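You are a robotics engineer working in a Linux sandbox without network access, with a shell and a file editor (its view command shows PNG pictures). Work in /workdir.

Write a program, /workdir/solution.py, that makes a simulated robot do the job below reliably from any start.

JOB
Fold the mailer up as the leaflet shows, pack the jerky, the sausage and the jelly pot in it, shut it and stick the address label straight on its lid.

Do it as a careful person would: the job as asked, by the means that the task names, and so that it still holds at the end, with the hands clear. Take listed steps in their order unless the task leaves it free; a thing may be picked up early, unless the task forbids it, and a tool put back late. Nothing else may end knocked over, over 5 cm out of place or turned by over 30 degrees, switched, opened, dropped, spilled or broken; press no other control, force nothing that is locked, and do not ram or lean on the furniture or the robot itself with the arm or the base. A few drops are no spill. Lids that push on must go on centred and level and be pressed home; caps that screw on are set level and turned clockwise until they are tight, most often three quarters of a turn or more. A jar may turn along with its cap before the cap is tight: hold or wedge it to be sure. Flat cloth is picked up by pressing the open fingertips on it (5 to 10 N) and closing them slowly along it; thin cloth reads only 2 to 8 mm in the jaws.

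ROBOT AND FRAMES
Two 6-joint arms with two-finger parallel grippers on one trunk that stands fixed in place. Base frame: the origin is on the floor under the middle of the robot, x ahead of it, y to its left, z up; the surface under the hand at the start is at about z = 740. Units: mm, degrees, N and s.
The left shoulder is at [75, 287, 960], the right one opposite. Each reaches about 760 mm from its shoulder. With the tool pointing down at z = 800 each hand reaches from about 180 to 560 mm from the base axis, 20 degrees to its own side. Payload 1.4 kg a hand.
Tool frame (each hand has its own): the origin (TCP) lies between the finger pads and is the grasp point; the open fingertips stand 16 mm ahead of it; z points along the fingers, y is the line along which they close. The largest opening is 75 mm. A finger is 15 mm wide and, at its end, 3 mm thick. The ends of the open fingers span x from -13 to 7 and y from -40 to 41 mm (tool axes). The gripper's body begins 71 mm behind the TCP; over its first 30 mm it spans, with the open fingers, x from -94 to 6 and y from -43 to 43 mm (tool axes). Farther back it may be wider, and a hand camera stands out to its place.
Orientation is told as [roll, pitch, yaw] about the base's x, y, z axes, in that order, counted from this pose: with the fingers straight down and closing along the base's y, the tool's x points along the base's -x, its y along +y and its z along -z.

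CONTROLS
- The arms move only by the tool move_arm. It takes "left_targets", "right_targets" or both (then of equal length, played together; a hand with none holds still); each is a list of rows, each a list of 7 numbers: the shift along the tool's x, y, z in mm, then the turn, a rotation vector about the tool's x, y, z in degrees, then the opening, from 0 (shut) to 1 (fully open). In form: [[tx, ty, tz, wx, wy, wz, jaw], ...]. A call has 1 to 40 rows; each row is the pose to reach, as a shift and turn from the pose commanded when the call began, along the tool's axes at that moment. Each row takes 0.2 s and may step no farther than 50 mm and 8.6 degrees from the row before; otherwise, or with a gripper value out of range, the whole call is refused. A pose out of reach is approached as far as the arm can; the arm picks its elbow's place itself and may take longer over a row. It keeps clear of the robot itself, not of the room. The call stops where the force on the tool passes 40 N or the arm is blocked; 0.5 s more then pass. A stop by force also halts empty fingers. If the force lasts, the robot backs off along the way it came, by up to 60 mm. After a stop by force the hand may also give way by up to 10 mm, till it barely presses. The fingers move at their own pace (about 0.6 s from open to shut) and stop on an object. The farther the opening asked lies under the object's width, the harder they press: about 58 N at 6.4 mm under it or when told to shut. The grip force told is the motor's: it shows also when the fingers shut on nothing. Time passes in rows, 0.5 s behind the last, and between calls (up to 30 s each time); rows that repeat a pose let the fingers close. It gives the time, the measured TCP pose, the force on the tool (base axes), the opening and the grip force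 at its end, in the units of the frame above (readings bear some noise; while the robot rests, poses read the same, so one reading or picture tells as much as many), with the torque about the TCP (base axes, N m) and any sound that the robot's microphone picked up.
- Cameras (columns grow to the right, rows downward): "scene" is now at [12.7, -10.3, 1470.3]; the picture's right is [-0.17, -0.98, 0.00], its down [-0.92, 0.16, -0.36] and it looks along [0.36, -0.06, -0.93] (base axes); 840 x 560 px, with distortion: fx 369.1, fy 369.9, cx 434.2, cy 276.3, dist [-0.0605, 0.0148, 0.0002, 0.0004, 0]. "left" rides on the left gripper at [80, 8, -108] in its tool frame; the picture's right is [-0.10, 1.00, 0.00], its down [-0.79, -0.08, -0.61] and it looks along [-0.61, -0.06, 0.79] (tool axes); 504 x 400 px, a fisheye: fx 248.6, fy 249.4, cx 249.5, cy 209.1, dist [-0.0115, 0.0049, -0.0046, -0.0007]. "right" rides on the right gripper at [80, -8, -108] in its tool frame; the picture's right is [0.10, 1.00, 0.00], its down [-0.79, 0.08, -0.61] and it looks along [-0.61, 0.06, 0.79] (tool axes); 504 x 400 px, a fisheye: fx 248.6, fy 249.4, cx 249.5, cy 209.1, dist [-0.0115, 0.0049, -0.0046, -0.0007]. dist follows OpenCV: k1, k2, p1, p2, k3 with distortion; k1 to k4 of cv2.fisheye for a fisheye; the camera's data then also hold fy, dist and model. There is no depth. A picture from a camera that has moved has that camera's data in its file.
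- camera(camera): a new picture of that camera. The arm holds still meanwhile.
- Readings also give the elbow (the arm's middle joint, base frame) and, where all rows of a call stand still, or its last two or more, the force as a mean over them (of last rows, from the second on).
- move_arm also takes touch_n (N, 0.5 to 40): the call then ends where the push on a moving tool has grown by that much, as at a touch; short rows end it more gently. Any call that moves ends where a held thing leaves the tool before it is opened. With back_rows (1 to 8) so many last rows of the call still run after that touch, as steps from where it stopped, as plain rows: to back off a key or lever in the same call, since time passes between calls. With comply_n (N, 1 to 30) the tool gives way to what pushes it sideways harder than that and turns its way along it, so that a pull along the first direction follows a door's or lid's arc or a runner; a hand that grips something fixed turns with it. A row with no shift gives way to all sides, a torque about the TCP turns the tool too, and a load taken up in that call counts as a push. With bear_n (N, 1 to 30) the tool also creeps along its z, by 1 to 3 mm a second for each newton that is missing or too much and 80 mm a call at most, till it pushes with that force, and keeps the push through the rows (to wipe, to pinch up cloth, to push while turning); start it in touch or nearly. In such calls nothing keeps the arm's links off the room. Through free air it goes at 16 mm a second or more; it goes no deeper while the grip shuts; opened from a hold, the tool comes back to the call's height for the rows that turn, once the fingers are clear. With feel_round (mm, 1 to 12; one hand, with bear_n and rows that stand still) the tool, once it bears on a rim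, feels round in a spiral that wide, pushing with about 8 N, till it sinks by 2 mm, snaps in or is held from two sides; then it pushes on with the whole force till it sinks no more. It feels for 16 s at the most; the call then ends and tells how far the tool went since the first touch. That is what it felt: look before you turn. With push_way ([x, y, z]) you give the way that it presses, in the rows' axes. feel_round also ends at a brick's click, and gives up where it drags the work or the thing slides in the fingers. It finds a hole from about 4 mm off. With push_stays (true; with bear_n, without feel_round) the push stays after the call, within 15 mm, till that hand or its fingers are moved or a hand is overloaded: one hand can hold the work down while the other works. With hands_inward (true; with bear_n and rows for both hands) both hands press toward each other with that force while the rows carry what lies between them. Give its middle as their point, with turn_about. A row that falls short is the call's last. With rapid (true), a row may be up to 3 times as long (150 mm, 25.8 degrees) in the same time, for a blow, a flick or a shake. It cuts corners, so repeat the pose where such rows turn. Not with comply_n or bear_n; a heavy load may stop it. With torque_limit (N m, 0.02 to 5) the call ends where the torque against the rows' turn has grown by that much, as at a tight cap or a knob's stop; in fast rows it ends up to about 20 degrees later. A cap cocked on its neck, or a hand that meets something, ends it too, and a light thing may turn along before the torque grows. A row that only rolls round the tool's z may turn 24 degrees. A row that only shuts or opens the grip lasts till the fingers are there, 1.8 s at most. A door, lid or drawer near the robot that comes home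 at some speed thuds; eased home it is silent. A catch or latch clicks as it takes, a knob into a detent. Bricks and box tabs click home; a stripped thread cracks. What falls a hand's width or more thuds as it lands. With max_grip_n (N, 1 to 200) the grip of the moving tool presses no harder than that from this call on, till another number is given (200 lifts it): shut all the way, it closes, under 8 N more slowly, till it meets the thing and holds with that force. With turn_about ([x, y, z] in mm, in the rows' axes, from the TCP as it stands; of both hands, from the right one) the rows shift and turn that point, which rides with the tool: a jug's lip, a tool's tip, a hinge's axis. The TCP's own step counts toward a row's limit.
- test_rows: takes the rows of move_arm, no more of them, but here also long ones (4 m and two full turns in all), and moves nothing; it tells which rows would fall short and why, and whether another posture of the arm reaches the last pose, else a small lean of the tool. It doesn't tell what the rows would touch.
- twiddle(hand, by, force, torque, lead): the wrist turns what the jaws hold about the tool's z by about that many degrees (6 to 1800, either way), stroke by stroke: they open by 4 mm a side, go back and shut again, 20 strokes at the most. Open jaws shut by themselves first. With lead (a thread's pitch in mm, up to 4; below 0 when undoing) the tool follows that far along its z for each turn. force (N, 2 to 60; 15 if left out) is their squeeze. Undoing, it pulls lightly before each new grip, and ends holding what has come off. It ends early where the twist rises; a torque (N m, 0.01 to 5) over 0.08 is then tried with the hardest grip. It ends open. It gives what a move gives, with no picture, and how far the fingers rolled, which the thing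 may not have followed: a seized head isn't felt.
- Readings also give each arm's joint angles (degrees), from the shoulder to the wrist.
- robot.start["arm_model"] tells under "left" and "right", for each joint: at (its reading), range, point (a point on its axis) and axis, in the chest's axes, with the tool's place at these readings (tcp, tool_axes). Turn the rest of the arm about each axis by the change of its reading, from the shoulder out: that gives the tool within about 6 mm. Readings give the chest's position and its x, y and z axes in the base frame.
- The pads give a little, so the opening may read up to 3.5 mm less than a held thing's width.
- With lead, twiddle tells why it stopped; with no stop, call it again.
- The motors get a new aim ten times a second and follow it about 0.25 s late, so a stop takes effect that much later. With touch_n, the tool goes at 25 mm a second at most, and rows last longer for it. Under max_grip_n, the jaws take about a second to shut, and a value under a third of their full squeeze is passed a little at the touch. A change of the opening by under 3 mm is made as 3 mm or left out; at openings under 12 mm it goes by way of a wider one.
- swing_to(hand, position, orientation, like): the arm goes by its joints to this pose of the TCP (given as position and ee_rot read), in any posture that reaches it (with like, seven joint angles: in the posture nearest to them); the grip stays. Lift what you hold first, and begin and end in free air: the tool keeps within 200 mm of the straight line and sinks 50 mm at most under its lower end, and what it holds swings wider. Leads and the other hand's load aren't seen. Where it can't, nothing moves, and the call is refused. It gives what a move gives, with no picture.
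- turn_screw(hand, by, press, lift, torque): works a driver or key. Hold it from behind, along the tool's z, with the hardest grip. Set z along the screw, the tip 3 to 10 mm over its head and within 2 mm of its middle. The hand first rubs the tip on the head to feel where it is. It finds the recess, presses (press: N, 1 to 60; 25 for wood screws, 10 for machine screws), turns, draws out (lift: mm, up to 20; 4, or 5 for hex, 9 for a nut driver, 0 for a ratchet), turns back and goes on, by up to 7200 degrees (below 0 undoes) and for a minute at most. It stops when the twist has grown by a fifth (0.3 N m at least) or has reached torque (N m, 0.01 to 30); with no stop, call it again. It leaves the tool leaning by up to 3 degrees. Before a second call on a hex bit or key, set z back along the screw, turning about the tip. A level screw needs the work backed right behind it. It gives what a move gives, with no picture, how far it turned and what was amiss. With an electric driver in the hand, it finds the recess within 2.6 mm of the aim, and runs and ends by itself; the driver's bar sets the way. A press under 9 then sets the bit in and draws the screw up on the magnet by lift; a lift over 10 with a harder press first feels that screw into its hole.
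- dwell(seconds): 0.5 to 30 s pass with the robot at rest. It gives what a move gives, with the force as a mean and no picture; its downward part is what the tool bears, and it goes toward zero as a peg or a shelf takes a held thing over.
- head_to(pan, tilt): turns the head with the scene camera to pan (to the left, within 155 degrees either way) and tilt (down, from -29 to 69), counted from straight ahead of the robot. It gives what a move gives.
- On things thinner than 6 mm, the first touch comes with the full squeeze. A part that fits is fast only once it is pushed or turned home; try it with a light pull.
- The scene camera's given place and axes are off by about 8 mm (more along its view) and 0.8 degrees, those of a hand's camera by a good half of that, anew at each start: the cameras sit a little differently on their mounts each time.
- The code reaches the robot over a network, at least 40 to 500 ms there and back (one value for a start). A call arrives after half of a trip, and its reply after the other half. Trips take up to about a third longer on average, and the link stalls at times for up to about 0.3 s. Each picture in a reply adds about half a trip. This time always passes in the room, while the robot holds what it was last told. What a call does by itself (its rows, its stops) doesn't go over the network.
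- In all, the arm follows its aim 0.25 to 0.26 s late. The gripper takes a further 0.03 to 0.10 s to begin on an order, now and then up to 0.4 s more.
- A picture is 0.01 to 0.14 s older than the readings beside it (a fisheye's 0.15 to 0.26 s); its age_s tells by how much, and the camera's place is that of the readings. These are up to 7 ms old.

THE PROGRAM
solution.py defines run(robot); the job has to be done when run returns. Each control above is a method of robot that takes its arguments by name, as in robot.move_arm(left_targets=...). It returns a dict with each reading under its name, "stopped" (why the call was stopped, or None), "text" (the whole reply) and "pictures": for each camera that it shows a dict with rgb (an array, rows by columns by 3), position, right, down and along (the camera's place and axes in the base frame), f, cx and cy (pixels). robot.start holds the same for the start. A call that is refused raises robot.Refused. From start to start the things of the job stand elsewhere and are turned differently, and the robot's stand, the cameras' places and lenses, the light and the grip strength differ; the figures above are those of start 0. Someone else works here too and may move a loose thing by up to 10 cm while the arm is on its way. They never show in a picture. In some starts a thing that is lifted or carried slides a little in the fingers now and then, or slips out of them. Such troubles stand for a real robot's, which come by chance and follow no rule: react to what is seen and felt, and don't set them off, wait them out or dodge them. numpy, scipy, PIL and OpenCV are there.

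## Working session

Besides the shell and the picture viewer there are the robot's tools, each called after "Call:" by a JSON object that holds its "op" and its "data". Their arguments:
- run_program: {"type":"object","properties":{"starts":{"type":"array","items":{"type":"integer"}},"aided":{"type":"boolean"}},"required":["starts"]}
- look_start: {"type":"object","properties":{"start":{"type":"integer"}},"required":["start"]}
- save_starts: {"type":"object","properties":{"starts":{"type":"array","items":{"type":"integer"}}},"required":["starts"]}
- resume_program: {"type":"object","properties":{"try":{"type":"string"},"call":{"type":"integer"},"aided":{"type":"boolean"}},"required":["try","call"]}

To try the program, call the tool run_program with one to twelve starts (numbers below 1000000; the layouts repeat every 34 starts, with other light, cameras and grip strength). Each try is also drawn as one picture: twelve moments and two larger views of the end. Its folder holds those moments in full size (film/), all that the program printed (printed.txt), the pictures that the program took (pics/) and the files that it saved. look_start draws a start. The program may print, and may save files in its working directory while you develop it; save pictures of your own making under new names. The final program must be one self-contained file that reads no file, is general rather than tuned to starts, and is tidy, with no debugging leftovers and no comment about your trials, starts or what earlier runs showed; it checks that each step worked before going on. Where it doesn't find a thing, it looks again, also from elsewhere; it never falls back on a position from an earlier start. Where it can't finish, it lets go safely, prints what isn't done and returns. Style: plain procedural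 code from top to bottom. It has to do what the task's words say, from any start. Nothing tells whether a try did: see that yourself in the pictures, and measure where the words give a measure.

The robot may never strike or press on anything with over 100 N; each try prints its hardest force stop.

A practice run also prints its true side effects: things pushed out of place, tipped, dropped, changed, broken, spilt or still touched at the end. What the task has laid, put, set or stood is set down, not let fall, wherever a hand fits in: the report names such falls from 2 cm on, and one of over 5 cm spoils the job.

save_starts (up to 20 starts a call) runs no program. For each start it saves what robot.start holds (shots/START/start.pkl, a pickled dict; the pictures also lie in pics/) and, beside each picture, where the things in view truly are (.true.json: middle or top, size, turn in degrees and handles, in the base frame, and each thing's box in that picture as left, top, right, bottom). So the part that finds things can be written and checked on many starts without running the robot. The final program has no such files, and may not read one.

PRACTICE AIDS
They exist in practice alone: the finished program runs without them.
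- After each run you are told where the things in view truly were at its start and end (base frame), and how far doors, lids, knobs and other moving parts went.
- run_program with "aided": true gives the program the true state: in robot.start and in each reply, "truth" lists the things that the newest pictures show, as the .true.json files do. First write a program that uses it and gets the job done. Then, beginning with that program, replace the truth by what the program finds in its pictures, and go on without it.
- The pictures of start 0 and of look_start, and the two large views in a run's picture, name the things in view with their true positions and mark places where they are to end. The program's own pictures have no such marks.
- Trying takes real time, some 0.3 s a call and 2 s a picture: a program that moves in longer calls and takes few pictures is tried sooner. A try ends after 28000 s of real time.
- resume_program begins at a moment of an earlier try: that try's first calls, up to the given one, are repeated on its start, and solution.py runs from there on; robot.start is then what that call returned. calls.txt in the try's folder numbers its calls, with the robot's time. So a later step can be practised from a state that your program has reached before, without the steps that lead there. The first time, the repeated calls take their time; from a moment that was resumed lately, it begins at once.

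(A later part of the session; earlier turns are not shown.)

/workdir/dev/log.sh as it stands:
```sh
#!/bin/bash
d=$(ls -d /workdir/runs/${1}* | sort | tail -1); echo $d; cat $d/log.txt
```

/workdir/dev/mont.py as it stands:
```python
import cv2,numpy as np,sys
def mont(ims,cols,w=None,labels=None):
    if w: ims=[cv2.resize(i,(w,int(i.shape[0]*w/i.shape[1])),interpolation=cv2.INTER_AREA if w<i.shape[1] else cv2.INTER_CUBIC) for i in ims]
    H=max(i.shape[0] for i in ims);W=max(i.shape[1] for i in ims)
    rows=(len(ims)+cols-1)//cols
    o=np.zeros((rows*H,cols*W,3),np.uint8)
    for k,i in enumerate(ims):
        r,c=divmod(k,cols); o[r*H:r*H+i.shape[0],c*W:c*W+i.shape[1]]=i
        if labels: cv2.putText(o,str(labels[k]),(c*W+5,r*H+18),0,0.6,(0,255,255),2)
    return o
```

```bash
cd /workdir && cat dev/act.py
```

```text
from lib import *
OTHER={'left':'right','right':'left'}; SIDE={'left':1,'right':-1}
def mv(h,w,**k): return move(**{h:w},**k)
def tilted(d,t,x): return frame(-Z*cs(t)[0]+d*cs(t)[1],x)
def mtipw(h,at=(0,0,16)): p,R=meas(h); return p+R@A(*at)
def go(h,w,high=0,step=45):
    """through joint space, the tip kept at or above `high`"""
    q0=ik(h,S[h][0],S[h][1]); q1=ik(h,w[0],w[1]); rows=[]
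    if q1 is None: raise RuntimeError('unreachable')
    z0=(S[h][0]+16*S[h][1][:,2])[2]; z1=(w[0]+16*w[1][:,2])[2]; high=max(high,min(z0,z1))
    n=max(2,int(np.abs(q1-q0).max()/6)+1)
    for f in np.linspace(0,1,n+1):
        p,R=fk(h,q0+(q1-q0)*f); rows.append((p+Z*max(0,high-(p+16*R[:,2])[2]),R))
    if high<=z0+.1: rows=rows[1:]
    return mv(h,rows+[w],step=step)
def park(h): go(h,(A(300,400*SIDE[h],1000),R0))
def press(h,p,R,F=20,bias=A(0,0,0)):
    go(h,tip(p+A(0,0,110),R,0)); mv(h,[tip(p+A(0,0,25),R,0)],step=25)
    mv(h,[tip(p+A(0,0,4),R,0),lean(h,tip(p+A(0,0,4),R,0),[0,0,-4])],step=8)
    q=mtipw(h); q[:2]=p[:2]
    for F in(F,F-4,F-7):
        r=mv(h,lean(h,tip(q,R,0),-F*Z+bias),step=6); print('press',F,felt(h),force(h))
        if not r['stopped']: break
    S['hold',h]=(q,R)
def release(h,up=110):
    q,R=S['hold',h]; mv(h,[tip(q+3*Z,R),tip(q+up*Z,R)],step=20)
def hook_edge(h,e,d,r,prime,peak,apeak,N=2.8,N2=4.5,t0=-8,tries=4,name=None,back=0):
    s=np.cross(Z,d); sx=s if s[0]<0 else -s
    sg=np.sign(frame(-Z,sx)[:,1]@d); at=A(0,3*sg,16)
    T=lambda u,z,t=t0:tip(e+d*u+Z*z,tilted(d,t,sx),0,y=3*sg)
    L=lambda u,z,fu,fz,t=t0:lean(h,T(u,z,t),d*fu+Z*fz)
    def mt(): p=mtipw(h,at)-e; return A(p@d,p[2])
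    def engage(u):
        """creep to the edge just above the table, then settle on the table against it"""
        z=z0+1.5; mv(h,[T(u-4,z+3),T(u,z)],step=6); log=[]
        for k in range(14):
            m=mt(); log.append(m); z+=np.clip(z0+1-m[1],-1,1)
            if u-m[0]>12: break
            u+=3.5*(abs(z0+1-m[1])<.7 or u-m[0]>6)
            mv(h,L(m[0],z,(u-m[0])*.17,0))
        u=mt()[0]; mv(h,[L(u,z0,1.5,-2.5),L(u,z0,1.5,-2.5),L(u,z0,N,-1)],step=4)
        print('engage',*log[-4:],len(log),'->',mt(),{t['name'][7:]:t['now'] for t in S['r'].get('truth',[]) if 0.2<t.get('now',0)<15})
        return mt()[0]
    go(h,T(-18,90))
    mv(h,[T(-18,15)],step=25); mv(h,[T(-16,3),L(-16,0,0,-3)],step=8); z0=mt()[1]; mv(h,T(-16,z0+5))
    u0=engage(-12)
    mv(h,[L(u0,z0+prime-1,N,2.2),L(u0,z0+prime,N,2.2)],step=3); state(f'primed {mt()}')
    mv(h,[L(u0-12,z0+prime+2,0,0)],step=10)
    def P(a,t,n):
        c,s=cs(a); ft=peak*min(a/apeak,1)+1
        return L(u0+r-r*c,z0+r*s,n*c+ft*s,ft*c-n*s,t)
    for k in range(tries):
        u0=engage(u0-10)
        mv(h,[P(1,0,N),P(2,10,N),P(3,20,N),P(4,30,N),P(6,40,N2),P(8,45,N2)],step=5); state(f'8 {mt()}')
        mv(h,[P(12,45,N2),P(16,45,N2),P(20,45,N2)],step=8); u,z=mt()-A(u0+r,z0); f=felt(h,at); state(f'20 r={np.hypot(u,z):.0f} a={np.degrees(np.arctan2(z,-u)):.0f} f={A(f@d,f[2])}'); cam(h)
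        if (ang(name) or 0)>6: break
        mv(h,[T(u0+r*.06,z0+r*.4+8,45),T(u0-20,z0+r*.3+8,20),T(u0-16,z0+8)],step=15)
    else: raise RuntimeError('hook')
    return lambda a,rr,t=45,b=0:tip(e+d*(u0+r-rr*cs(a)[0]-2*cs(a)[1])+Z*(z0+1.5+rr*cs(a)[1]-2*cs(a)[0]),rot(np.cross(Z,sx),b)@tilted(d,t,sx),0,y=3*sg)
def fold_wall(side):
    """side=+1 back, -1 front"""
    d=Mv(0,-side,0); h='left' if d[1]<0 else 'right'; o=OTHER[h]
    x=25*np.sign(Mv(1,0,0)[0]) if side<0 else 0
    s=np.cross(Z,d); sx=s if s[0]<0 else -s
    press(o,M(x,-24 if side>0 else 25,0),tilted(-d,10 if side>0 else 30,sx),bias=-2.5*d)
    F=lambda a,rr,f,n=0,t=45:lean(h,Q(a,rr,t),f*(d*cs(a)[1]+Z*cs(a)[0])+n*(d*cs(a)[0]-Z*cs(a)[1]))
    if side>0:
        Q=hook_edge(h,M(x,313,0),d,251,35,1.3,20,N2=2.8,name='back wall')
        mv(h,[F(22,240,1.5,1,60),F(24,212,1.5,1,70),F(28,172,2,1,70)],step=15); state(f'28 {mtip(h)}')
        mv(h,[F(40,160,2,0,68),F(55,150,2,0,66),F(70,140,2,0,65)],step=15); state(f'70 {mtip(h)}')
        mv(h,[F(68,100,2,0,65),F(66,54,3,1,65),F(85,54,5,0,60)],step=12); state(f'85 {mtip(h)}')
    else:
        Q=hook_edge(h,M(x,-130,0),d,68,4,4.5,10,name='front wall')
        mv(h,[F(30,66,4,3),F(45,58,4,1),F(60,54,4.5),F(75,54,4.5),F(85,54,4.5)],step=8); state('85')
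    f=5+1*(side>0); t=45+7*(side>0)
    mv(h,[F(100,55,f,0,t),F(115,55,f+side,0,t),F(130,55,f+2+side,0,t)],step=10); state(f'130 {mtip(h)}')
    mv(h,F(150,55,f+13+side,0,t),step=8); state(f'top {mtip(h)} {felt(h)}')
    dwell(30)
    state('held')
    mv(h,[F(130,55,4,0,t),F(105,55,2,0,t),Q(75,55,t),Q(25,55,55)]+[Q(20,130,65)]*(side>0),step=15); state('rest')
    if side>0: mv(h,[Q(22,260,62),Q(25,290,52)],step=25)
    else: mv(h,Q(50,160),step=25)
    release(o); cam('scene'); state('released')
def turn_box(h,c,yaw=-90):
    """pinch the front wall and carry the box toward c"""
    x=35*np.sign(Mv(1,0,0)[1]*SIDE[h]-.5*Mv(1,0,0)[0])
    a=(yaw-np.degrees(np.arctan2(*Mv(1,0,0)[1::-1]))+180)%360-180
    def pose(f,sg,z=38,y=-63):
        Rm=rot(Z,a*f)@S['MR']; o=S['Mo']*(1-f)+A(*c,740)*f
        return tip(o+Rm@A(x,y,z),frame(-Z,Rm@X*sg))[:2]
    fs=np.linspace(0,1,13)
    def reach(sg): return next((i for i,f in enumerate(fs) if min(margin(h,*pose(f,sg)),margin(h,*pose(f,sg,110)))<5),len(fs))
    sg=max((1,-1),key=reach); n=reach(sg); print('turn',a,n)
    go(h,(*pose(0,sg,110,-70),.8)); mv(h,[pose(0,sg,50,-70),pose(0,sg)],step=20); mv(h,(None,None,0),max_grip_n=30); rep('pinched',[h]); state()
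    mv(h,[pose(f,sg) for f in fs[1:n]],step=15); state('turned')
    mv(h,(None,None,.6),max_grip_n=200); mv(h,pose(fs[n-1],sg,110),step=25)
def hold_floor(s):
    o='left' if s>0 else 'right'
    press(o,M(-45*s,-15,0),rot(Mv(1,0,0),15)@tilted(Mv(s,0,0),8,Mv(0,-1,0)),bias=Mv(1*s,0,0))
def fold_ears(s):
    h='right' if s>0 else 'left'
    for e,W in((1,70),(-1,83)):
        def Rof(a):
            if e>0: return rot(Z,-s*np.interp(a,[45,130],[0,35]))@tilted(Mv(-s,0,0),45,Mv(0,-1,0))
            return rot(Mv(1,0,0),np.interp(a,[20,60],[15,0]))@tilted(Mv(-s,0,0),30,Mv(-s,-.3,0))
        u=A(0,e*cs(W)[0],cs(W)[1]); n=A(0,-e*cs(W)[1],cs(W)[0])
        def E(a,f=0,off=(0,0,0),r=35):
            c,sn=cs(a); P=A(97.5*s,61.5*e,1.5)+u*14+r*(c*s*X+sn*n)+A(*off)*[s,e,1]
            return lean(h,tip(M(*P),Rof(a),0,x=7),f*Mv(*(c*n-sn*s*X)))
        if e>0: go(h,E(0,0,(50,25,100))); mv(h,[E(0,0,(50,25,3)),E(0,0,(0,22,0))],step=20)
        else: go(h,E(0,0,(0,22,100))); mv(h,E(0,0,(0,22,0)),step=20)
        state('ear0')
        mv(h,[E(0,2),E(20,3)],step=10); state(f'ear20 {mtip(h)}')
        mv(h,[E(45,2.5),E(70,2)],step=10); state(f'ear70 {mtip(h)}')
        mv(h,[E(a,2) for a in(95,120,135,150+4*e)],step=10); state(f'ear150 {mtip(h)}'); dwell(8)
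        mv(h,[E(130,1),E(100),E(70),E(50,r=50)],step=15); mv(h,E(50,0,(30,0,90),50),step=25); state('ear rest')
def touch_back(s):
    h='right' if s>0 else 'left'; R=rot(Z,-12*s)@tilted(Mv(-s,0,0),55,Mv(0,-1,0))
    T=lambda x,y,z,f=0:lean(h,tip(M(x*s,y,z),R,0,x=7),Mv(0,-f,0))
    go(h,T(190,110,110)); mv(h,[T(175,128,45),T(95,135,42)],step=20); state('behind')
    mv(h,[T(95,122,85,.5),T(95,95,110,1),T(95,62,120,1.5),T(95,40,114,2)],step=10); state(f'pushed {mtip(h)}'); cam('scene'); dwell(3)
    mv(h,[T(95,62,120),T(95,90,115),T(190,90,130)],step=15); state('left')
def touch_front(s):
    h='right' if s>0 else 'left'; R=rot(Mv(1,0,0),10)@tilted(Mv(-s,0,0),20,Mv(-s,-.7,0))
    T=lambda y,z,f=0:lean(h,tip(M(80*s,y,z),R,0),Mv(0,f,0))
    go(h,T(-105,110)); mv(h,[T(-105,45),T(-80,45),T(-64,45,1.5)],step=15); state('touched'); mv(h,[T(-95,50),T(-95,110)],step=20); state('left')
def raise_side(s):
    h='right' if s>0 else 'left'; d=Mv(-s,0,0); sx=Mv(0,-1,0); y=-8
    Q=hook_edge(h,M(246*s,y,0),d,145,20,1.8,20,N2=2.8,name=h+' outer wall')
    F=lambda a,rr,f,n=0,t=45:lean(h,Q(a,rr,t,np.interp(a,[20,75],[0,25])),f*(d*cs(a)[1]+Z*cs(a)[0])+n*(d*cs(a)[0]-Z*cs(a)[1]))
    mv(h,[F(30,138,1.5,1,50),F(45,125,1.5,0,50),F(60,118,1.5)],step=12); state(f'60 {mtip(h)}')
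    mv(h,[F(75,118,2),F(88,118,2)],step=12); state(f'90 {mtip(h)}'); cam('scene')
    S['u']=inM(Q(90,122)[0]+Q(90,122)[1]@A(0,0,16))[0]*s-105.8; print('shift',S['u'])
def roll_side(s,first=0):
    h='right' if s>0 else 'left'; d=Mv(-s,0,0); sx=Mv(0,-1,0); u=S.get('u',-2)
    def G(b,t,f,w,r=50):
        """inner fingertip on the inner wall at angle b, jaws w apart"""
        c,n=cs(b); R=rot(Mv(1,0,0),np.interp(b,[150,225],[25,45]))@tilted(d,t,sx); sg=np.sign(R[:,1]@d); at=A(0,sg*w/2,16)
        y=np.interp(b,[150,225],[-8,30])
        P=A(np.interp(b,[90,180,270],[100.9,98.5,94])+r*c+np.interp(b,[90,180,270],[4,2,1.5])*n,y,np.interp(b,[180,270],[74,70])+r*n-2*c)
        return lean(h,tip(M(s*(u+P[0]),y,P[2]),R,w/75,y=at[1]),f*(d*n+Z*c),at)
    if first<1:
        mv(h,[G(90,45,2.5,w) for w in(0,15,30,45,60,75)],step=10); state(f'open {mtip(h)}')
        mv(h,[G(105,42,4,75),G(120,36,4,75),G(135,28,4,75)],step=10); state(f'135 {mtip(h)}')
    mv(h,[G(150,18,4,75),G(165,8,4,75),G(185,0,4,72)],step=10); state(f'185 {mtip(h)}'); cam('scene')
    mv(h,[G(200,0,3,62),G(212,0,3,52),G(225,0,2,44)],step=6); state(f'225 {mtip(h)}'); cam('scene')
    mv(h,[G(240,0,1,34),G(250,0,1,28)],step=6); state(f'250 {mtip(h)}'); rep('',[h])
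    R=rot(Mv(1,0,0),45)@tilted(d,0,sx)
    T=lambda z,f,j,g=0:lean(h,lean(h,tip(M(s*(u+97.5+max(j-10,0)/2*(g>0)),35,z),R,j/75),-f*Z,A(8,0,-65)),-g*d)
    def st(tag): print(tag,[ang(h+' '+n) for n in('outer wall','wall top','inner wall')],ang('back wall'),ang('front wall'),S['r'][h+'_finger_gap'],S['r'][h+'_gripper_force'],mtip(h),felt(h,(8,0,-65)))
    mv(h,T(18,5,28),step=5); st('palm')
    mv(h,(None,None,0)); st('squeezed'); cam(h)
    mv(h,T(18,15,0,5),step=6); st('pushed')
    mv(h,T(18,15,20,5)); st('eased')
    mv(h,T(18,20,20,4),step=8); st('home')
    mv(h,T(25,0,35),step=8); mv(h,(S[h][0]+Z*90,),step=20); state('up'); cam('scene')
def pick(name,z,grip=8,h='left'):
    t=S['truth'][name]; c=A(*t['centre'][:2],740); a=rot(Z,t['yaw'])@X
    cands=[frame(-Z,a*sg) for sg in(1,-1)] if name!='jelly pot' else [frame(-Z,unit(A(60,300,740)-c))]
    R=best(h,cands,[c+Z*z,c+Z*120])
    go(h,tip(c+Z*120,R,1)); cam(h); mv(h,[tip(c+Z*40,R),tip(c+Z*z,R)],step=20)
    mv(h,(None,None,0),max_grip_n=grip); rep('grip '+name,[h]); cam(h)
    mv(h,tip(c+Z*130,R),step=20); rep('lifted',[h])
def place(x,y,z,w,h='left'):
    R=frame(-Z,Mv(-1,0,0))
    go(h,tip(M(-190,-60,140),R),high=880); mv(h,[tip(M(x,-50,135),R),tip(M(x,y-10,120),R)]); state('over'); cam(h); mv(h,[tip(M(x,y,z+25),R),tip(M(x,y,z),R)],step=10); rep('down',[h]); state()
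    mv(h,(None,None,(w+9)/75)); rep('open',[h]); return R
def pack():
    h='left'
    pick('sausage',9); R=place(0,8,14,38); mv(h,tip(M(0,8,55),R),step=15)
    mv(h,[tip(M(0,-15,55),R),tip(M(0,-25,55),R,0),(None,None,0),tip(M(0,-28,22),R,0)],step=15)
    mv(h,[lean(h,tip(M(0,y,20),R,0),Mv(0,f,0)) for y,f in((-10,1),(19,1.5),(19,2.5))],step=6); print(mtip(h))
    mv(h,[tip(M(0,5,25),R),tip(M(0,0,80),R)],step=15); out(R); cam('scene'); print(inM(S['truth']['sausage']['centre']))
    pick('jerky',8); R=place(0,-11,14,52); mv(h,tip(M(0,-5,80),R),step=15); out(R); cam('scene'); print(S['truth']['jerky'])
    pick('jelly pot',14); R=place(0,-10,39,46); mv(h,tip(M(0,-5,80),R),step=15); out(R); park(h); cam('scene')
    for n in('sausage','jerky','jelly pot'): print(n,inM(S['truth'][n]['centre']),S['truth'][n]['tilt'])
def out(R,h='left'): mv(h,[tip(M(0,-15,120),R),tip(M(0,-50,135),R),tip(M(-190,-60,140),R)])
HS=(('left',-1),('right',1)); HINGE=A(0,61.5,70.7)
def lidf(al): c,s=cs(al); return A(0,-c,s),A(0,-s,-c)
def both(f,args,**k): return move(**{h:[f(h,s,*a) for a in args] for h,s in HS},**k)
def lst(tag): state(tag); print('    ',[ang(n) for n in('lid','left lid wing','right lid wing','tuck flap')],*[f"{mtip(h)} {Mv(1,0,0)@felt(h):.1f} {Mv(0,1,0)@felt(h):.1f} {felt(h)[2]:.1f}" for h,s in HS])
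def crease_wings():
    def W(h,s,al,at,ph,gap,back=0,t=45):
        u,n=lidf(al); e=s*X*cs(ph)[0]+n*cs(ph)[1]; P=HINGE+s*90*X+72*u+36*e
        u,n=lidf(at); e=s*X*cs(ph)[0]+n*cs(ph)[1]; z=-u*cs(t)[0]-e*cs(t)[1]
        return tip(M(*(P-back*z)),frame(Mv(*z),Mv(*e)),gap/75)
    for h,s in HS: go(h,W(h,s,112,97,0,75,55))
    both(W,[(112,97,0,75)],step=15); cam('scene'); cam('left'); cam('right'); lst('straddle')
    both(W,[(108,100,0,40),(102,102,0,8)],step=10); move(left=(None,None,0),right=(None,None,0),max_grip_n=30); lst('closed')
    both(W,[(102,102,ph,0) for ph in(30,60,88)],step=10,turn=6); lst(88)
    for k in(1,-1):
        both(lambda h,s:W(h,s,102,102,92+26*k*s,0),[()],step=10,turn=6); lst(k); dwell(2)
    both(W,[(102,102,64,0)],step=15); move(left=(None,None,.5),right=(None,None,.5),max_grip_n=200)
    both(W,[(102,102,64,40,55)],step=15)
    for h,s in HS: mv(h,(M(230*s,0,210),))
    cam('scene'); lst('released')
def flap_pose(s,al,ph,ps,gap,back=0,F=0,t=30,P=30):
    u,n=lidf(al); f,m=lidf(al-ph); g,k=lidf(ps); z=-g*cs(t)[0]-s*X*cs(t)[1]
    w=tip(M(*(HINGE+s*15*X+119*u+P*f-back*z+(F>0)*(gap/2-2)*k)),frame(Mv(*z),Mv(s,0,0)),gap/75)
    return lean('left' if s<0 else 'right',w,Mv(*(F*m)))
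def crease_flap(h='left'):
    s=-SIDE[h]; W=lambda *a:flap_pose(s,*a)
    go(h,W(105,0,50,75,50)); mv(h,[W(116,0,70,75,50),W(116,0,70,75)],step=15); cam(h); cam('scene'); lst('straddle')
    mv(h,[W(113,10,75,40),W(110,25,80,8)],step=10); mv(h,(None,None,0),max_grip_n=30); lst('closed')
    for al,ph,ps in((110,50,50),(113,80,25),(122,110,6)): mv(h,W(al,ph,ps,0),step=10,turn=6); lst(ph)
    cam('scene'); dwell(5)
    mv(h,W(116,65,50,0),step=15); mv(h,(None,None,.55),max_grip_n=200); mv(h,[W(116,65,50,40,60),(M(230*s,-40,230),)],step=15); cam('scene'); lst('released')
def enter_wings():
    def W(h,s,al,ph,w,gap,F=0,off=0,drag=0,up=0):
        u,n=lidf(al); c,sn=cs(ph); e=s*X*c+n*sn; m=n*c-s*X*sn
        R=rot(Mv(1,0,0),np.interp(al,[30,100],[38,5]))@rot(Z,16*s)@tilted(Mv(-s,0,0),32,Mv(-s,0,0))
        y=np.sign(R[:,1]@Mv(*n))*(gap/2+1.5)
        return lean(h,tip(M(*(HINGE+s*(90+off)*X+np.interp(al,[40,80],[80,68])*u+w*e-2*m+up*Z)),R,gap/75,x=6,y=y),Mv(*(F*m+drag*n)))
    for h,s in HS: go(h,W(h,s,112,62,46,70,0,70)); print(margin(h,*S[h][:2]))
    both(W,[(112,62,46,70,0,10),(110,75,46,68,1)],step=10); lst('70')
    both(W,[(106,90,45,58,1.5),(104,104,43,50,2)],step=10); lst('103')
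    both(W,[(90,104,42,48,2,0,.4),(75,103,40,46,2,0,.7)],step=10); lst('a75')
    both(W,[(60,103,38,44,2,0,1),(48,102,36,42,1.8,0,1)],step=10); lst('a48')
    both(W,[(32,96,34,42,1.5,0,1.2)],step=10); lst('a32'); cam('scene'); dwell(4)
    both(W,[(40,88,34,50),(42,88,34,60,0,25),(42,88,34,60,0,70,0,30)],step=10); cam('scene'); lst('released')
def tuck(h='left'):
    s=-SIDE[h]
    def V(al,ph,t,gap=None,F=0,ref=0,up=0,P=38,Q=38):
        """ref 0: front fingertip on the flap; ref 1: back fingertip on the lid"""
        u,n=lidf(al); f,m=lidf(al-ph); a=HINGE+119*u+P*f-2*m; b=HINGE+(119-Q)*u-2*n
        if gap is None: gap=np.linalg.norm(b-a); t=np.degrees(np.arctan2(*(b-a)[[2,1]])); print('gap',gap,t)
        k=A(0,*cs(t)); c=b-k*gap/2 if ref else a+k*gap/2
        return lean(h,tip(M(*(c+up*Z+10*s*X)),frame(Mv(-s*.45,k[2],-k[1]),Mv(s,0,0)),gap/75,x=6),-F*Z)
    go(h,V(69,62,10,75,0,0,25),high=950)
    mv(h,[V(69,62,10,75),V(66,85,8,75,1.5),V(63,105,8,65,2.5)],step=10); lst('folded')
    mv(h,[V(60,112,0,None,3),V(45,112,0,None,3.5)],step=10); lst('45'); cam('scene')
    mv(h,[V(32,114,0,None,3.5)],step=10); lst('32')
    mv(h,[V(20,110,0,None,3.5)],step=10); lst('20'); cam('scene')
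    mv(h,[V(18,100,25,50,3.5,1),V(16,100,12,72,3.5,1)],step=10); lst('opened')
    mv(h,[V(0,90,12,72,4,1),V(0,90,12,72,10,1)],step=8); lst('shut'); dwell(10)
    mv(h,[V(0,90,12,72,0,1,10),V(0,90,12,72,0,1,100)],step=20); cam('scene'); lst('released'); dwell(20); lst('later')
def lab(tag):
    T={t['name']:t for t in S['r'].get('truth') or []}; r=S['r']
    print(f"[{r['time']:.0f}]",tag,[T['address label'][k] for k in('centre','size','yaw','tilt','foot_top_z')] if 'address label' in T else None,T.get('label feeder',{}).get('centre'),mtipw('right'),felt('right'),r['right_finger_gap'])
def take_label(tl=45,h='right'):
    l=S['truth']['address label']; d=rot(Z,l['yaw']-90)@X; e=A(*l['centre'])+d*42; t=np.cross(Z,d)
    R=best(h,[tilted(-d,tl,t),tilted(-d,tl,-t)],[e]); sg=np.sign(R[2,1])
    L=lambda u,z,g:tip(e-d*u+Z*z,R,g/75,y=-sg*g/2)
    go(h,L(-40,40,45)); mv(h,[L(-15,-12,45),L(13,-20,45)],step=10); lab('under'); cam(h)
    mv(h,[L(13,-10,45),L(11,-2,45),L(13,6,45)],step=4); lab('lifted'); cam(h)
    mv(h,[L(13,6,g) for g in(35,25,15,5,0,0,0)]); lab('pinched'); cam(h)
    mv(h,[L(18,20,0),L(26,40,0)],step=5); lab('peel'); cam(h)
    mv(h,[L(30,65,0),L(30,95,0)],step=5); lab('off'); cam(h); cam('scene')
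def stick_label(h='right',o='left'):
    Rt=lambda t:tilted(Mv(0,1,0),t,Mv(1,0,0)); far=A(25,42,69); L=68; sg=np.sign(Rt(45)[2,1])
    def T(y,z,t,g=0): return tip(M(25,y,69+z),Rt(t),g/75,y=-sg*g/2)
    t=50; c,s=cs(t)
    go(h,T(42-L*s,L*c+40,t),high=900); mv(h,T(42-L*s,L*c+12,t),step=10); cam(h); lab('over')
    mv(h,T(42-L*s,L*c,t),step=4); cam(h); lab('touch')
    mv(h,[T(42-L*.88,30,55),T(42-L*.95,16,58),T(42-L*.98,7,60)],step=4); cam(h); lab('laid')
    Rp=tilted(unit(Mv(1,-.3,0)),35,Mv(-1,0,0)); P=lambda x,y,z,f=0:lean(o,tip(M(x,y,69+z),Rp,0),-f*Z)
    go(o,P(20,15,60)); mv(o,[P(25,15,8),P(25,15,0,6)],step=10); cam(h); lab('held')
    mv(h,[T(42-L*.98,7,60,g) for g in(8,16)]); cam(h); lab('opened')
    mv(h,[T(42-L-8,7,60,16),T(42-L-22,7,60,16)],step=3); cam(h); lab('pulled')
    mv(h,[T(42-L-50,15,60,16),T(42-L-50,80,45,16)],step=15); cam(h); lab('away')
    mv(o,[P(25,15,5),P(25,15,60)],step=15); park(h); park(o); cam('scene'); lab('end')
```

```bash
cd /workdir && cat dev/lib.py; cat dev/v.py
```

```text
import numpy as np, cv2, time, pickle, json
from scipy.spatial.transform import Rotation as Rot, Slerp
np.set_printoptions(precision=1,suppress=True,linewidth=200)
R0=np.diag([-1.,1,-1])
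def A(*x): return np.array(x,float)
def unit(v): v=np.asarray(v,float); return v/np.linalg.norm(v)
def rpy2R(r): return Rot.from_euler('xyz',r,degrees=True).as_matrix()@R0
def R2rpy(R): return Rot.from_matrix(R@R0).as_euler('xyz',degrees=True)
def rot(axis,deg): return Rot.from_rotvec(unit(axis)*np.radians(deg)).as_matrix()
X,Y,Z=np.eye(3)
def frame(z,x):
    z=unit(z); x=unit(np.asarray(x,float)-z*np.dot(x,z)); return np.column_stack([x,np.cross(z,x),z])
LIM=A([-148,173],[-88,118],[2,175],[-88,88],[2,178],[-118,118])
def chain(hand,q):
    s=1 if hand=='left' else -1
    R=rot(Z,-s*q[0]); o=A(60,300*s,960); sh=o+R@A(20,0,0)
    R=R@rot(Y,q[1]); el=sh+R@A(0,0,264)
    R=R@rot(Y,q[2]-90); w=el+R@A(245,0,60)
    R=R@rot(Y,q[3]-90); c=w+R@A(0,0,-74)
    R=R@rot(X,s*(q[4]-90))@rot(Z,s*q[5]); p=c+R@A(-44,0,-166.3)
    return sh,el,w,c,p,R@R0
def fk(hand,q): return chain(hand,q)[4:]
def ik(hand,p,R):
    s=1 if hand=='left' else -1
    c=p-R@A(44,0,166.3); d=c-A(60,300*s,960); az=np.degrees(np.arctan2(d[1],d[0]))
    M=rot(Z,-az)@R@R0
    b=np.degrees(np.arcsin(np.clip(-M[1,2],-1,1))); a=np.degrees(np.arctan2(M[0,2],M[2,2])); g=np.degrees(np.arctan2(M[1,0],M[1,1]))
    w=A(np.hypot(d[0],d[1])-20,0,d[2])+rot(Y,a)@A(0,0,74)
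    L=np.linalg.norm(w); l2=np.hypot(245,60)
    cs=(L*L-264**2-l2*l2)/(2*264*l2)
    if abs(cs)>1: return None
    bend=np.arccos(cs); q2=np.degrees(np.arctan2(w[0],w[2])-np.arctan2(l2*np.sin(bend),264+l2*np.cos(bend)))
    q3=np.degrees(bend)+np.degrees(np.arctan2(60,245))
    return A(-s*az,q2,q3,(a-q2-q3+180+180)%360-180,90+s*b,s*g)
def margin(hand,p,R):
    q=ik(hand,p,R)
    if q is None: return -99
    m=np.minimum(q-LIM[:,0],LIM[:,1]-q); return min(m.min(),q[2]-14)
S={}
def init(robot):
    S['robot']=robot; take(robot.start)
    for h in('left','right'):
        S[h]=list(meas(h))+[min(1,S['r'][h+'_finger_gap']/75)]
    if robot.start['time']>0:
        import glob,os
        key=lambda f:A(*map(float,os.path.basename(f)[:-4].split('_')))
        dist=lambda f:np.abs((key(f)-key(ckname()))*[2,1,1]).sum()-1e-5*(os.path.getmtime(f)-time.time())
        f=min(glob.glob('/workdir/dev/ck/*.pkl'),key=dist); print('checkpoint',os.path.basename(f),os.path.basename(ckname()))
        if dist(f)<25: T=S.get('truth',{}); S.update(pickle.load(open(f,'rb'))); S.setdefault('truth',{}).update(T)
def ckname():
    r=S['r']; return '/workdir/dev/ck/%.1f_%.0f_%.0f.pkl'%(r['time'],sum(r['left_position']),sum(r['right_position']))
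def ck():
    try: pickle.dump({k:v for k,v in S.items() if k not in('robot','r')},open(ckname(),'wb'))
    except OSError as e: print('ck',e)
def take(r):
    if 'left_position' in r: S['r']=r
    if r.get('truth'):
        S.setdefault('truth',{}).update({t['name']:t for t in r['truth']})
    return r
def meas(h): return A(*S['r'][h+'_position']),rpy2R(S['r'][h+'_ee_rot'])
def joints(h): return np.delete(S['r'][h+'_joint angles'],2)
def force(h): return A(*S['r'][h+'_wrist_force'])
def rep(tag='',hs=('left','right')):
    r=S['r']; print(f"[{r['time']:.1f}] {tag}",*[f"{h[0]}: p{meas(h)[0]} e{meas(h)[0]-S[h][0]} F{force(h)} g{r[h+'_finger_gap']}/{r[h+'_gripper_force']}" for h in hs], r['stopped'] or '', r.get('sound',''))
def swing(h,p,R):
    q=ik(h,A(*p),R)
    r=take(S['robot'].swing_to(hand=h,position=[float(x) for x in p],orientation=[float(x) for x in R2rpy(R)],**({} if q is None else {'like':[float(x) for x in np.insert(q,2,0)]})))
    S[h][0],S[h][1]=A(*p),R
    if r['stopped']: print('swing stopped',r['stopped']); S[h][0],S[h][1]=meas(h)
    return r
def move(left=None,right=None,step=30,turn=8,**kw):
    """each: list of (p,R,jaw) with None = keep"""
    W={h:w for h,w in(('left',left),('right',right)) if w is not None}
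    for h in W:
        if isinstance(W[h],tuple): W[h]=[W[h]]
    n=max(len(w) for w in W.values()); rows={h:[] for h in W}; cur={h:list(S[h]) for h in W}
    for i in range(n):
        nxt={}
        for h in W:
            w=W[h][i] if i<len(W[h]) else ()
            w=list(w)+[None]*(3-len(w)); nxt[h]=[c if x is None else x for c,x in zip(cur[h],w)]; nxt[h][0]=A(*nxt[h][0])
        rv={h:Rot.from_matrix(cur[h][1].T@nxt[h][1]).as_rotvec() for h in W}
        k=max(max(1,int(np.ceil(np.linalg.norm(nxt[h][0]-cur[h][0])/step-1e-6)),int(np.ceil(np.degrees(np.linalg.norm(rv[h]))/turn-1e-6))) for h in W)
        for h in W:
            for j in range(1,k+1):
                f=j/k; rows[h].append((cur[h][0]*(1-f)+nxt[h][0]*f,cur[h][1]@Rot.from_rotvec(rv[h]*f).as_matrix(),cur[h][2]*(1-f)+nxt[h][2]*f))
        cur=nxt
    N=len(next(iter(rows.values())))
    for a in range(0,N,40):
        args={}
        for h in W:
            p0,Rc,_=S[h]
            args[h+'_targets']=[[*map(float,Rc.T@(p-p0)),*map(float,Rot.from_matrix(Rc.T@R).as_rotvec(degrees=True)),float(np.clip(j,0,1))] for p,R,j in rows[h][a:a+40]]
        ck(); r=take(S['robot'].move_arm(**args,**kw))
        for h in W: S[h]=list(rows[h][a:a+40][-1])
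        extra=[k for k in r if not any(k.endswith(e) for e in('_position','_ee_rot','_wrist_force','_moment','_finger_gap','_gripper_force','mean force','joint angles','_elbow',"z of")) and k not in('stops so far','hardest press of base, trunk or arm so far','stopped','text','time','truth','pictures','chest position','chest axes','head pan, tilt')]
        for k in extra: print('   *',k,r[k])
        if r['stopped'] or any('out of reach' in k for k in r):
            print('   stopped:',r['stopped'])
            if not r['stopped'] and not S.get('tolerant'): raise RuntimeError('short')
            for h in(('left','right') if r['stopped'] else W): S[h][0],S[h][1]=meas(h)
            break
    return r
def cam(c):
    ck(); r=take(S['robot'].camera(camera=c)); ck(); return r['pictures'][c]
def camR(c): return np.array([c['right'],c['down'],c['along']],float)
def Kof(c): return np.array([[c['f'],0,c['cx']],[0,c['fy'],c['cy']],[0,0,1.]])
def project(c,P):
    P=np.asarray(P,float); Q=(P.reshape(-1,3)-c['position'])@camR(c).T; d=c['dist']
    if c['model']=='fisheye':
        r=np.hypot(Q[:,0],Q[:,1])+1e-9; t=np.arctan2(r,Q[:,2]); t2=t*t
        k=t*(1+t2*(d[0]+t2*(d[1]+t2*(d[2]+t2*d[3]))))/r; x,y=Q[:,0]*k,Q[:,1]*k
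    else:
        a,b=Q[:,0]/Q[:,2],Q[:,1]/Q[:,2]; r2=a*a+b*b; k=1+r2*(d[0]+r2*(d[1]+r2*d[4]))
        x=a*k+2*d[2]*a*b+d[3]*(r2+2*a*a); y=b*k+d[2]*(r2+2*b*b)+2*d[3]*a*b
    return np.stack([c['f']*x+c['cx'],c['fy']*y+c['cy']],-1).reshape(P.shape[:-1]+(2,))
def rays(c,uv):
    uv=np.asarray(uv,float).reshape(-1,1,2)
    if c['model']=='fisheye':
        x=(uv[:,0]-[c['cx'],c['cy']])/[c['f'],c['fy']]; td=np.hypot(*x.T)+1e-9; t=td.copy(); d=c['dist']
        for _ in range(8): t2=t*t; t=td/(1+t2*(d[0]+t2*(d[1]+t2*(d[2]+t2*d[3]))))
        v=np.column_stack([x*(np.sin(t)/td)[:,None],np.cos(t)])
    else:
        n=cv2.undistortPoints(uv,Kof(c),np.array(c['dist'],float))[:,0]; v=np.column_stack([n,np.ones(len(n))]); v/=np.linalg.norm(v,axis=1)[:,None]
    return v@camR(c)
def onplane(c,uv,z):
    v=rays(c,uv); return np.array(c['position'])+v*((z-c['position'][2])/v[:,2])[:,None]
def load(path):
    c=json.load(open(path.replace('.png','.json'))); c={k:(np.array(v) if isinstance(v,list) else v) for k,v in c.items()}
    c['rgb']=cv2.imread(path)[:,:,::-1].copy(); return c
def warp(c,o,ex,ey,w,h,s=1):
    u,v=np.meshgrid(np.arange(int(w*s))/s,np.arange(int(h*s))/s)
    uv=project(c,A(*o)+u[...,None]*A(*ex)+v[...,None]*A(*ey)).astype(np.float32)
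    return cv2.remap(c['rgb'],uv[...,0],uv[...,1],cv2.INTER_CUBIC)
def lookpose(hand,eye,target,xdir):
    """tool pose that puts the hand camera at eye, looking at target"""
    s=1 if hand=='left' else -1
    C=frame(A(-.61,-.06*s,.79),A(-.1*s,1,0)); al=unit(A(*target)-A(*eye)); dn=unit(A(*xdir)-al*np.dot(xdir,al))
    R=frame(al,np.cross(dn,al))@C.T
    return A(*eye)-R@A(80,8*s,-108),R
def setM():
    m=S['truth']['mailer']; S['MR']=rot(Z,m['yaw']); S['Mo']=A(*m['centre'][:2],740)
def M(x,y,z): return S['Mo']+S['MR']@A(x,y,z)
def Mv(x,y,z): return S['MR']@A(x,y,z)
def inM(p): return S['MR'].T@(A(*p)-S['Mo'])
def tip(p,R,jaw=None,y=0,x=0): return (A(*p)-R@A(x,y,16),R,jaw)
def mtip(h,y=0): p,R=meas(h); return inM(p+R@A(0,y,16))
SH={'front wall':'F','back wall':'B','left front ear':'lfe','right front ear':'rfe','left back ear':'lbe','right back ear':'rbe','left outer wall':'Lo','left wall top':'Lt','left inner wall':'Li','right outer wall':'Ro','right wall top':'Rt','right inner wall':'Ri','lid':'lid','left lid wing':'lw','right lid wing':'rw','tuck flap':'tf'}
def state(tag=''):
    T={t['name']:t for t in S['r'].get('truth') or []}
    m=T.get('mailer')
    print(f"[{S['r']['time']:.1f}] {tag}:",(f"M{m['centre'][0]:.0f},{m['centre'][1]:.0f},{m['centre'][2]-741:.0f} y{m['yaw']:.0f} t{m['tilt']}" if m else ''),' '.join(f"{s}={T['mailer '+n]['now']:.0f}" for n,s in SH.items() if 'mailer '+n in T and abs(T['mailer '+n]['now'])>1.5 and abs(T['mailer '+n]['now']-S.setdefault('last',{}).get(n,0))>.9))
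    for n in SH:
        if 'mailer '+n in T and abs(T['mailer '+n]['now']-S.setdefault('last',{}).get(n,0))>.9: S['last'][n]=T['mailer '+n]['now']
def dwell(s=.5): return take(S['robot'].dwell(seconds=s))
def ang(n):
    for t in S['r'].get('truth') or []:
        if t['name']=='mailer '+n: return t['now']
def cs(a): return np.cos(np.radians(a)),np.sin(np.radians(a))
def jac(h,q):
    p,R=fk(h,q); J=np.zeros((6,6))
    for i in range(6):
        d=np.zeros(6);d[i]=.01;p2,R2=fk(h,q+d)
        J[:3,i]=(p2-p)/1000/np.radians(.01); J[3:,i]=Rot.from_matrix(R2@R.T).as_rotvec()/np.radians(.01)
    return J
def jrep(h):
    q=joints(h); qc=ik(h,S[h][0],S[h][1]); w=np.r_[force(h),S['r'][h+'_moment']]
    with open('jlog.txt','a') as f: print(h,*qc,*q,*w,file=f)
    return qc-q,jac(h,q).T@w
KQ=A(80,80,80,10,10,10)
def lean(h,w,F,at=(0,0,16)):
    p,R=w[0],w[1]; q=ik(h,p,R)
    if q is None: raise RuntimeError(f'unreachable {p}')
    F=A(*F); tau=jac(h,q).T@np.r_[F,np.cross(R@A(*at)/1000,F)]
    return (*fk(h,q+np.degrees(tau/KQ)),w[2] if len(w)>2 else None)
def felt(h,at=(0,0,16)):
    """force the tip exerts, from joint deflections (weighted by friction)"""
    q=joints(h); qc=ik(h,S[h][0],S[h][1]); J=jac(h,q); r=meas(h)[1]@A(*at)/1000
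    Jt=J[:3]+np.cross(J[3:].T,r).T; w=1/A(.7,1,1,.1,.1,.1)
    return np.linalg.lstsq(Jt.T*w[:,None],KQ*np.radians(qc-q)*w,rcond=None)[0]
def hold(h,p,R,F=20):
    swing(h,*tip(p+A(0,0,60),R)[:2]); move(**{h:[tip(p+A(0,0,20),R,0),tip(p+A(0,0,4),R,0),lean(h,tip(p+A(0,0,4),R,0),[0,0,-F])]},step=12)
def best(h,cands,pts):
    return max(cands,key=lambda R:min(margin(h,*tip(p,R)[:2]) for p in pts))
#!/usr/bin/env python3
"""v.py [run] [-c cam] [-n last n] [-s start idx] [-w width] [-k cols] [--crop x0,y0,x1,y1 (scene)]"""
import sys,glob,argparse,os;sys.path.insert(0,'/workdir/dev')
from mont import *
a=argparse.ArgumentParser();a.add_argument('run',nargs='?');a.add_argument('-c',default='');a.add_argument('-n',type=int,default=6);a.add_argument('-w',type=int,default=600);a.add_argument('-k',type=int,default=3);a.add_argument('--crop',default='220,90,640,400');a.add_argument('-i');a.add_argument('-o',default='a');a.add_argument('-f',action='store_true')
a=a.parse_args()
ds=sorted(glob.glob('/workdir/runs/*'),key=lambda d:(int(os.path.basename(d).split('_')[0]),d))
d=[x for x in ds if os.path.basename(x).startswith(a.run)][-1] if a.run else ds[-1]
fs=sorted(glob.glob(d+('/film/*' if a.f else f'/pics/*{a.c}')+'.png'),key=lambda f:int(os.path.basename(f).split('_')[0]))
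print(d,' '.join(os.path.basename(f)[:-4].replace('scene','s').replace('left','l').replace('right','r').replace('_','') for f in fs[-60:]))
if a.i: ids=[int(x) for x in a.i.split(',')]; fs=[f for f in fs if int(os.path.basename(f).split('_')[0]) in ids]
else: fs=fs[-a.n:]
x0,y0,x1,y1=map(int,a.crop.split(','))
ims=[]
for f in fs:
    im=cv2.imread(f)
    im=im[y0:y1,x0:x1] if im.shape[1]>600 else im[::-1,::-1]
    g=np.log(.45)/np.log(np.clip(np.median(im)/255,.1,.8)); ims.append((255*(im/255.)**min(1,g)).astype(np.uint8))
cv2.imwrite(f'/workdir/dev/{a.o}.png',mont(ims,min(a.k,len(ims)),a.w,[os.path.basename(f)[:-4] for f in fs]))
```

```bash
cd /workdir && dev/log.sh 076; ls runs/076_start22 runs/076_start22/film; sed -n 80,110p runs/076_start22/calls.txt | cut -c1-220
```

```text
/workdir/runs/076_start22
== 0 finding the blank call 0 t0 real 0
  1 calibrate:768 M369,-66,0 y-97 t0 sausa394,423,18 y-101 t0 jerky688,123,10 y118 t0 jelly535,221,19 y132 t0 addre440,-423,75 y-92 t0 
  4 calibrate:770 label481,-424,37 y-92 t0 
  51 LOOK calibrate:783 d0.000 0.1s err 4.1,2.9,0.2 
== 1 making room call 51 t84 real 70
  52 find label scene None
  53 find label right 0.89 err [7. 2.] 0
  54 find sausage scene 0.67 err [ 2. 13.] -0
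  55 find jerky scene 0.54 err [0. 8.] 0
  56 find jerky left 0.41 err [-9. 17.] 0
  58 find jerky left None
  60 find jerky left 0.53 err [-5.  9.] 0
  62 find jerky left None
  63 find jelly pot scene 0.94 err [-1.  6.] 0
  65 find sausage left 0.76 err [2. 6.] 0
  69 pick:912 sausa392,421,58 y-101 t1 l[-489 -33  50]g36
  70 set_aside:954 sausa395,470,63 y-176 t1 l[-538 -35  55]g36
  71 set_aside:956 sausa397,471,18 y-176 t0 l[-539 -33  10]g36
  74 find sausage left 0.73 err [0. 5.] -0
  76 find jelly pot left 0.96 err [3. 9.] 0
  80 pick:912 jelly531,222,57 y132 t1 l[-308 130  55]g45
  81 set_aside:954 jelly549,302,63 y132 t1 l[-391 138  59]g45
  82 set_aside:956 jelly551,301,19 y132 t0 l[-388 140  15]g45
  85 find jelly pot left 0.96 err [2. 9.] 0
== 2 laying out the blank call 85 t134 real 121
  88 LOOK drag_blank:1047 d0.001 0.1s err 5.1,3.1,0.6 
  90 drag_blank:1051 M348,-23,0 y-97 t0 l[-103 -17  5]g75
  95 LOOK drag_blank:1058 d0.149 0.7s err 67.3,-66.2,116.4 
  98 LOOK drag_blank:1047 d0.023 0.7s err 6.2,1.7,179.4 
  102 LOOK drag_blank:1058 d0.179 0.7s err 50.8,22.1,-125.9 
  105 LOOK drag_blank:1047 d0.123 0.7s err 34.2,16.7,-120.7 
  109 LOOK drag_blank:1058 d0.140 0.7s err 69.8,51.3,-108.5 
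  112 LOOK drag_blank:1047 d0.138 0.7s err 46.4,19.6,-124.6 
  116 LOOK drag_blank:1058 d0.139 0.7s err 70.2,50.3,-108.1 
  119 LOOK drag_blank:1047 d0.136 0.6s err 46.0,18.9,-124.2 
  123 LOOK drag_blank:1058 d0.141 0.7s err 69.7,48.8,-107.8 
  126 LOOK drag_blank:1047 d0.135 0.6s err 44.5,18.1,-123.8 
  130 LOOK drag_blank:1058 d0.142 0.7s err 70.0,49.2,-107.9 
  133 LOOK drag_blank:1047 d0.137 0.7s err 45.9,18.4,-124.1 
  137 LOOK drag_blank:1058 d0.143 0.8s err 69.5,47.8,-107.8 
  140 LOOK drag_blank:1047 d0.136 0.7s err 45.9,18.3,-124.1 
  144 LOOK drag_blank:1058 d0.142 0.7s err 69.8,48.8,-107.8 
FAILURE the blank could not be laid out
runs/076_start22:
calls.txt
film
film.png
log.txt
look0051.pkl
look0088.pkl
look0095.pkl
look0098.pkl
look0102.pkl
look0105.pkl
look0109.pkl
look0112.pkl
look0116.pkl
look0119.pkl
look0123.pkl
look0126.pkl
look0130.pkl
look0133.pkl
look0137.pkl
look0140.pkl
look0144.pkl
pics
printed.txt
solution.py

runs/076_start22/film:
00_0s.png
01_20s.png
02_44s.png
03_66s.png
04_86s.png
05_98s.png
06_129s.png
07_155s.png
08_181s.png
09_204s.png
10_234s.png
11_257s.png
80 128.0 s move_arm
81 129.4 s move_arm
82 131.2 s move_arm
83 132.2 s move_arm
84 133.6 s move_arm
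85 133.7 s camera
86 138.3 s move_arm
87 138.4 s camera
88 138.5 s camera
89 141.1 s move_arm
90 148.1 s move_arm
91 150.7 s move_arm
92 154.8 s move_arm
93 154.8 s camera
94 155.0 s camera
95 155.2 s camera
96 160.8 s move_arm
97 160.9 s camera
98 161.1 s camera
99 166.2 s move_arm
100 166.3 s camera
101 166.4 s camera
102 166.6 s camera
103 173.6 s move_arm
104 173.7 s camera
105 173.8 s camera
106 180.6 s move_arm
107 180.7 s camera
108 180.8 s camera
109 181.0 s camera
110 188.4 s move_arm
```

```bash
cd /workdir && python dev/v.py 076 -i 87,88,93,94,95 -w 600 -k 3 --crop 150,60,720,440; ls runs/076_start22/pics | tail -60 | head -30 | tr '\n' ' '
```

```text
/workdir/runs/076_start22 042r 046r 050r 054r 057r 061r 063s 064s 065r 066s 067s 068l 070l 073l 075l 076s 078l 089l 092l 102l 105s 106l 112s 113l 114r 116s 117l 119s 120l 121r 123s 124l 126s 127l 128r 130s 131l 133s 134l 135r 137s 138l 140s 141l 142r 144s 145l 147s 148l 149r 151s 152l 154s 155l 156r 158s 159l 161s 162l 163r
123_scene.json 123_scene.png 124_left.json 124_left.png 126_scene.json 126_scene.png 127_left.json 127_left.png 128_right.json 128_right.png 130_scene.json 130_scene.png 131_left.json 131_left.png 133_scene.json 133_scene.png 134_left.json 134_left.png 135_right.json 135_right.png 137_scene.json 137_scene.png 138_left.json 138_left.png 140_scene.json 140_scene.png 141_left.json 141_left.png 142_right.json 142_right.png Traceback (most recent call last):
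  File "/workdir/dev/v.py", line 19, in <module>
    cv2.imwrite(f'/workdir/dev/{a.o}.png',mont(ims,min(a.k,len(ims)),a.w,[os.path.basename(f)[:-4] for f in fs]))
                                          ~~~~^^^^^^^^^^^^^^^^^^^^^^^^^^^^^^^^^^^^^^^^^^^^^^^^^^^^^^^^^^^^^^^^^^
  File "/workdir/dev/mont.py", line 4, in mont
    H=max(i.shape[0] for i in ims);W=max(i.shape[1] for i in ims)
ValueError: max() iterable argument is empty
```

```bash
cd /workdir && python dev/v.py 076 -i 105,106,112,113,114,116 -w 560 -k 3 --crop 150,60,720,440 >/dev/null
```

```text
(no output)
```

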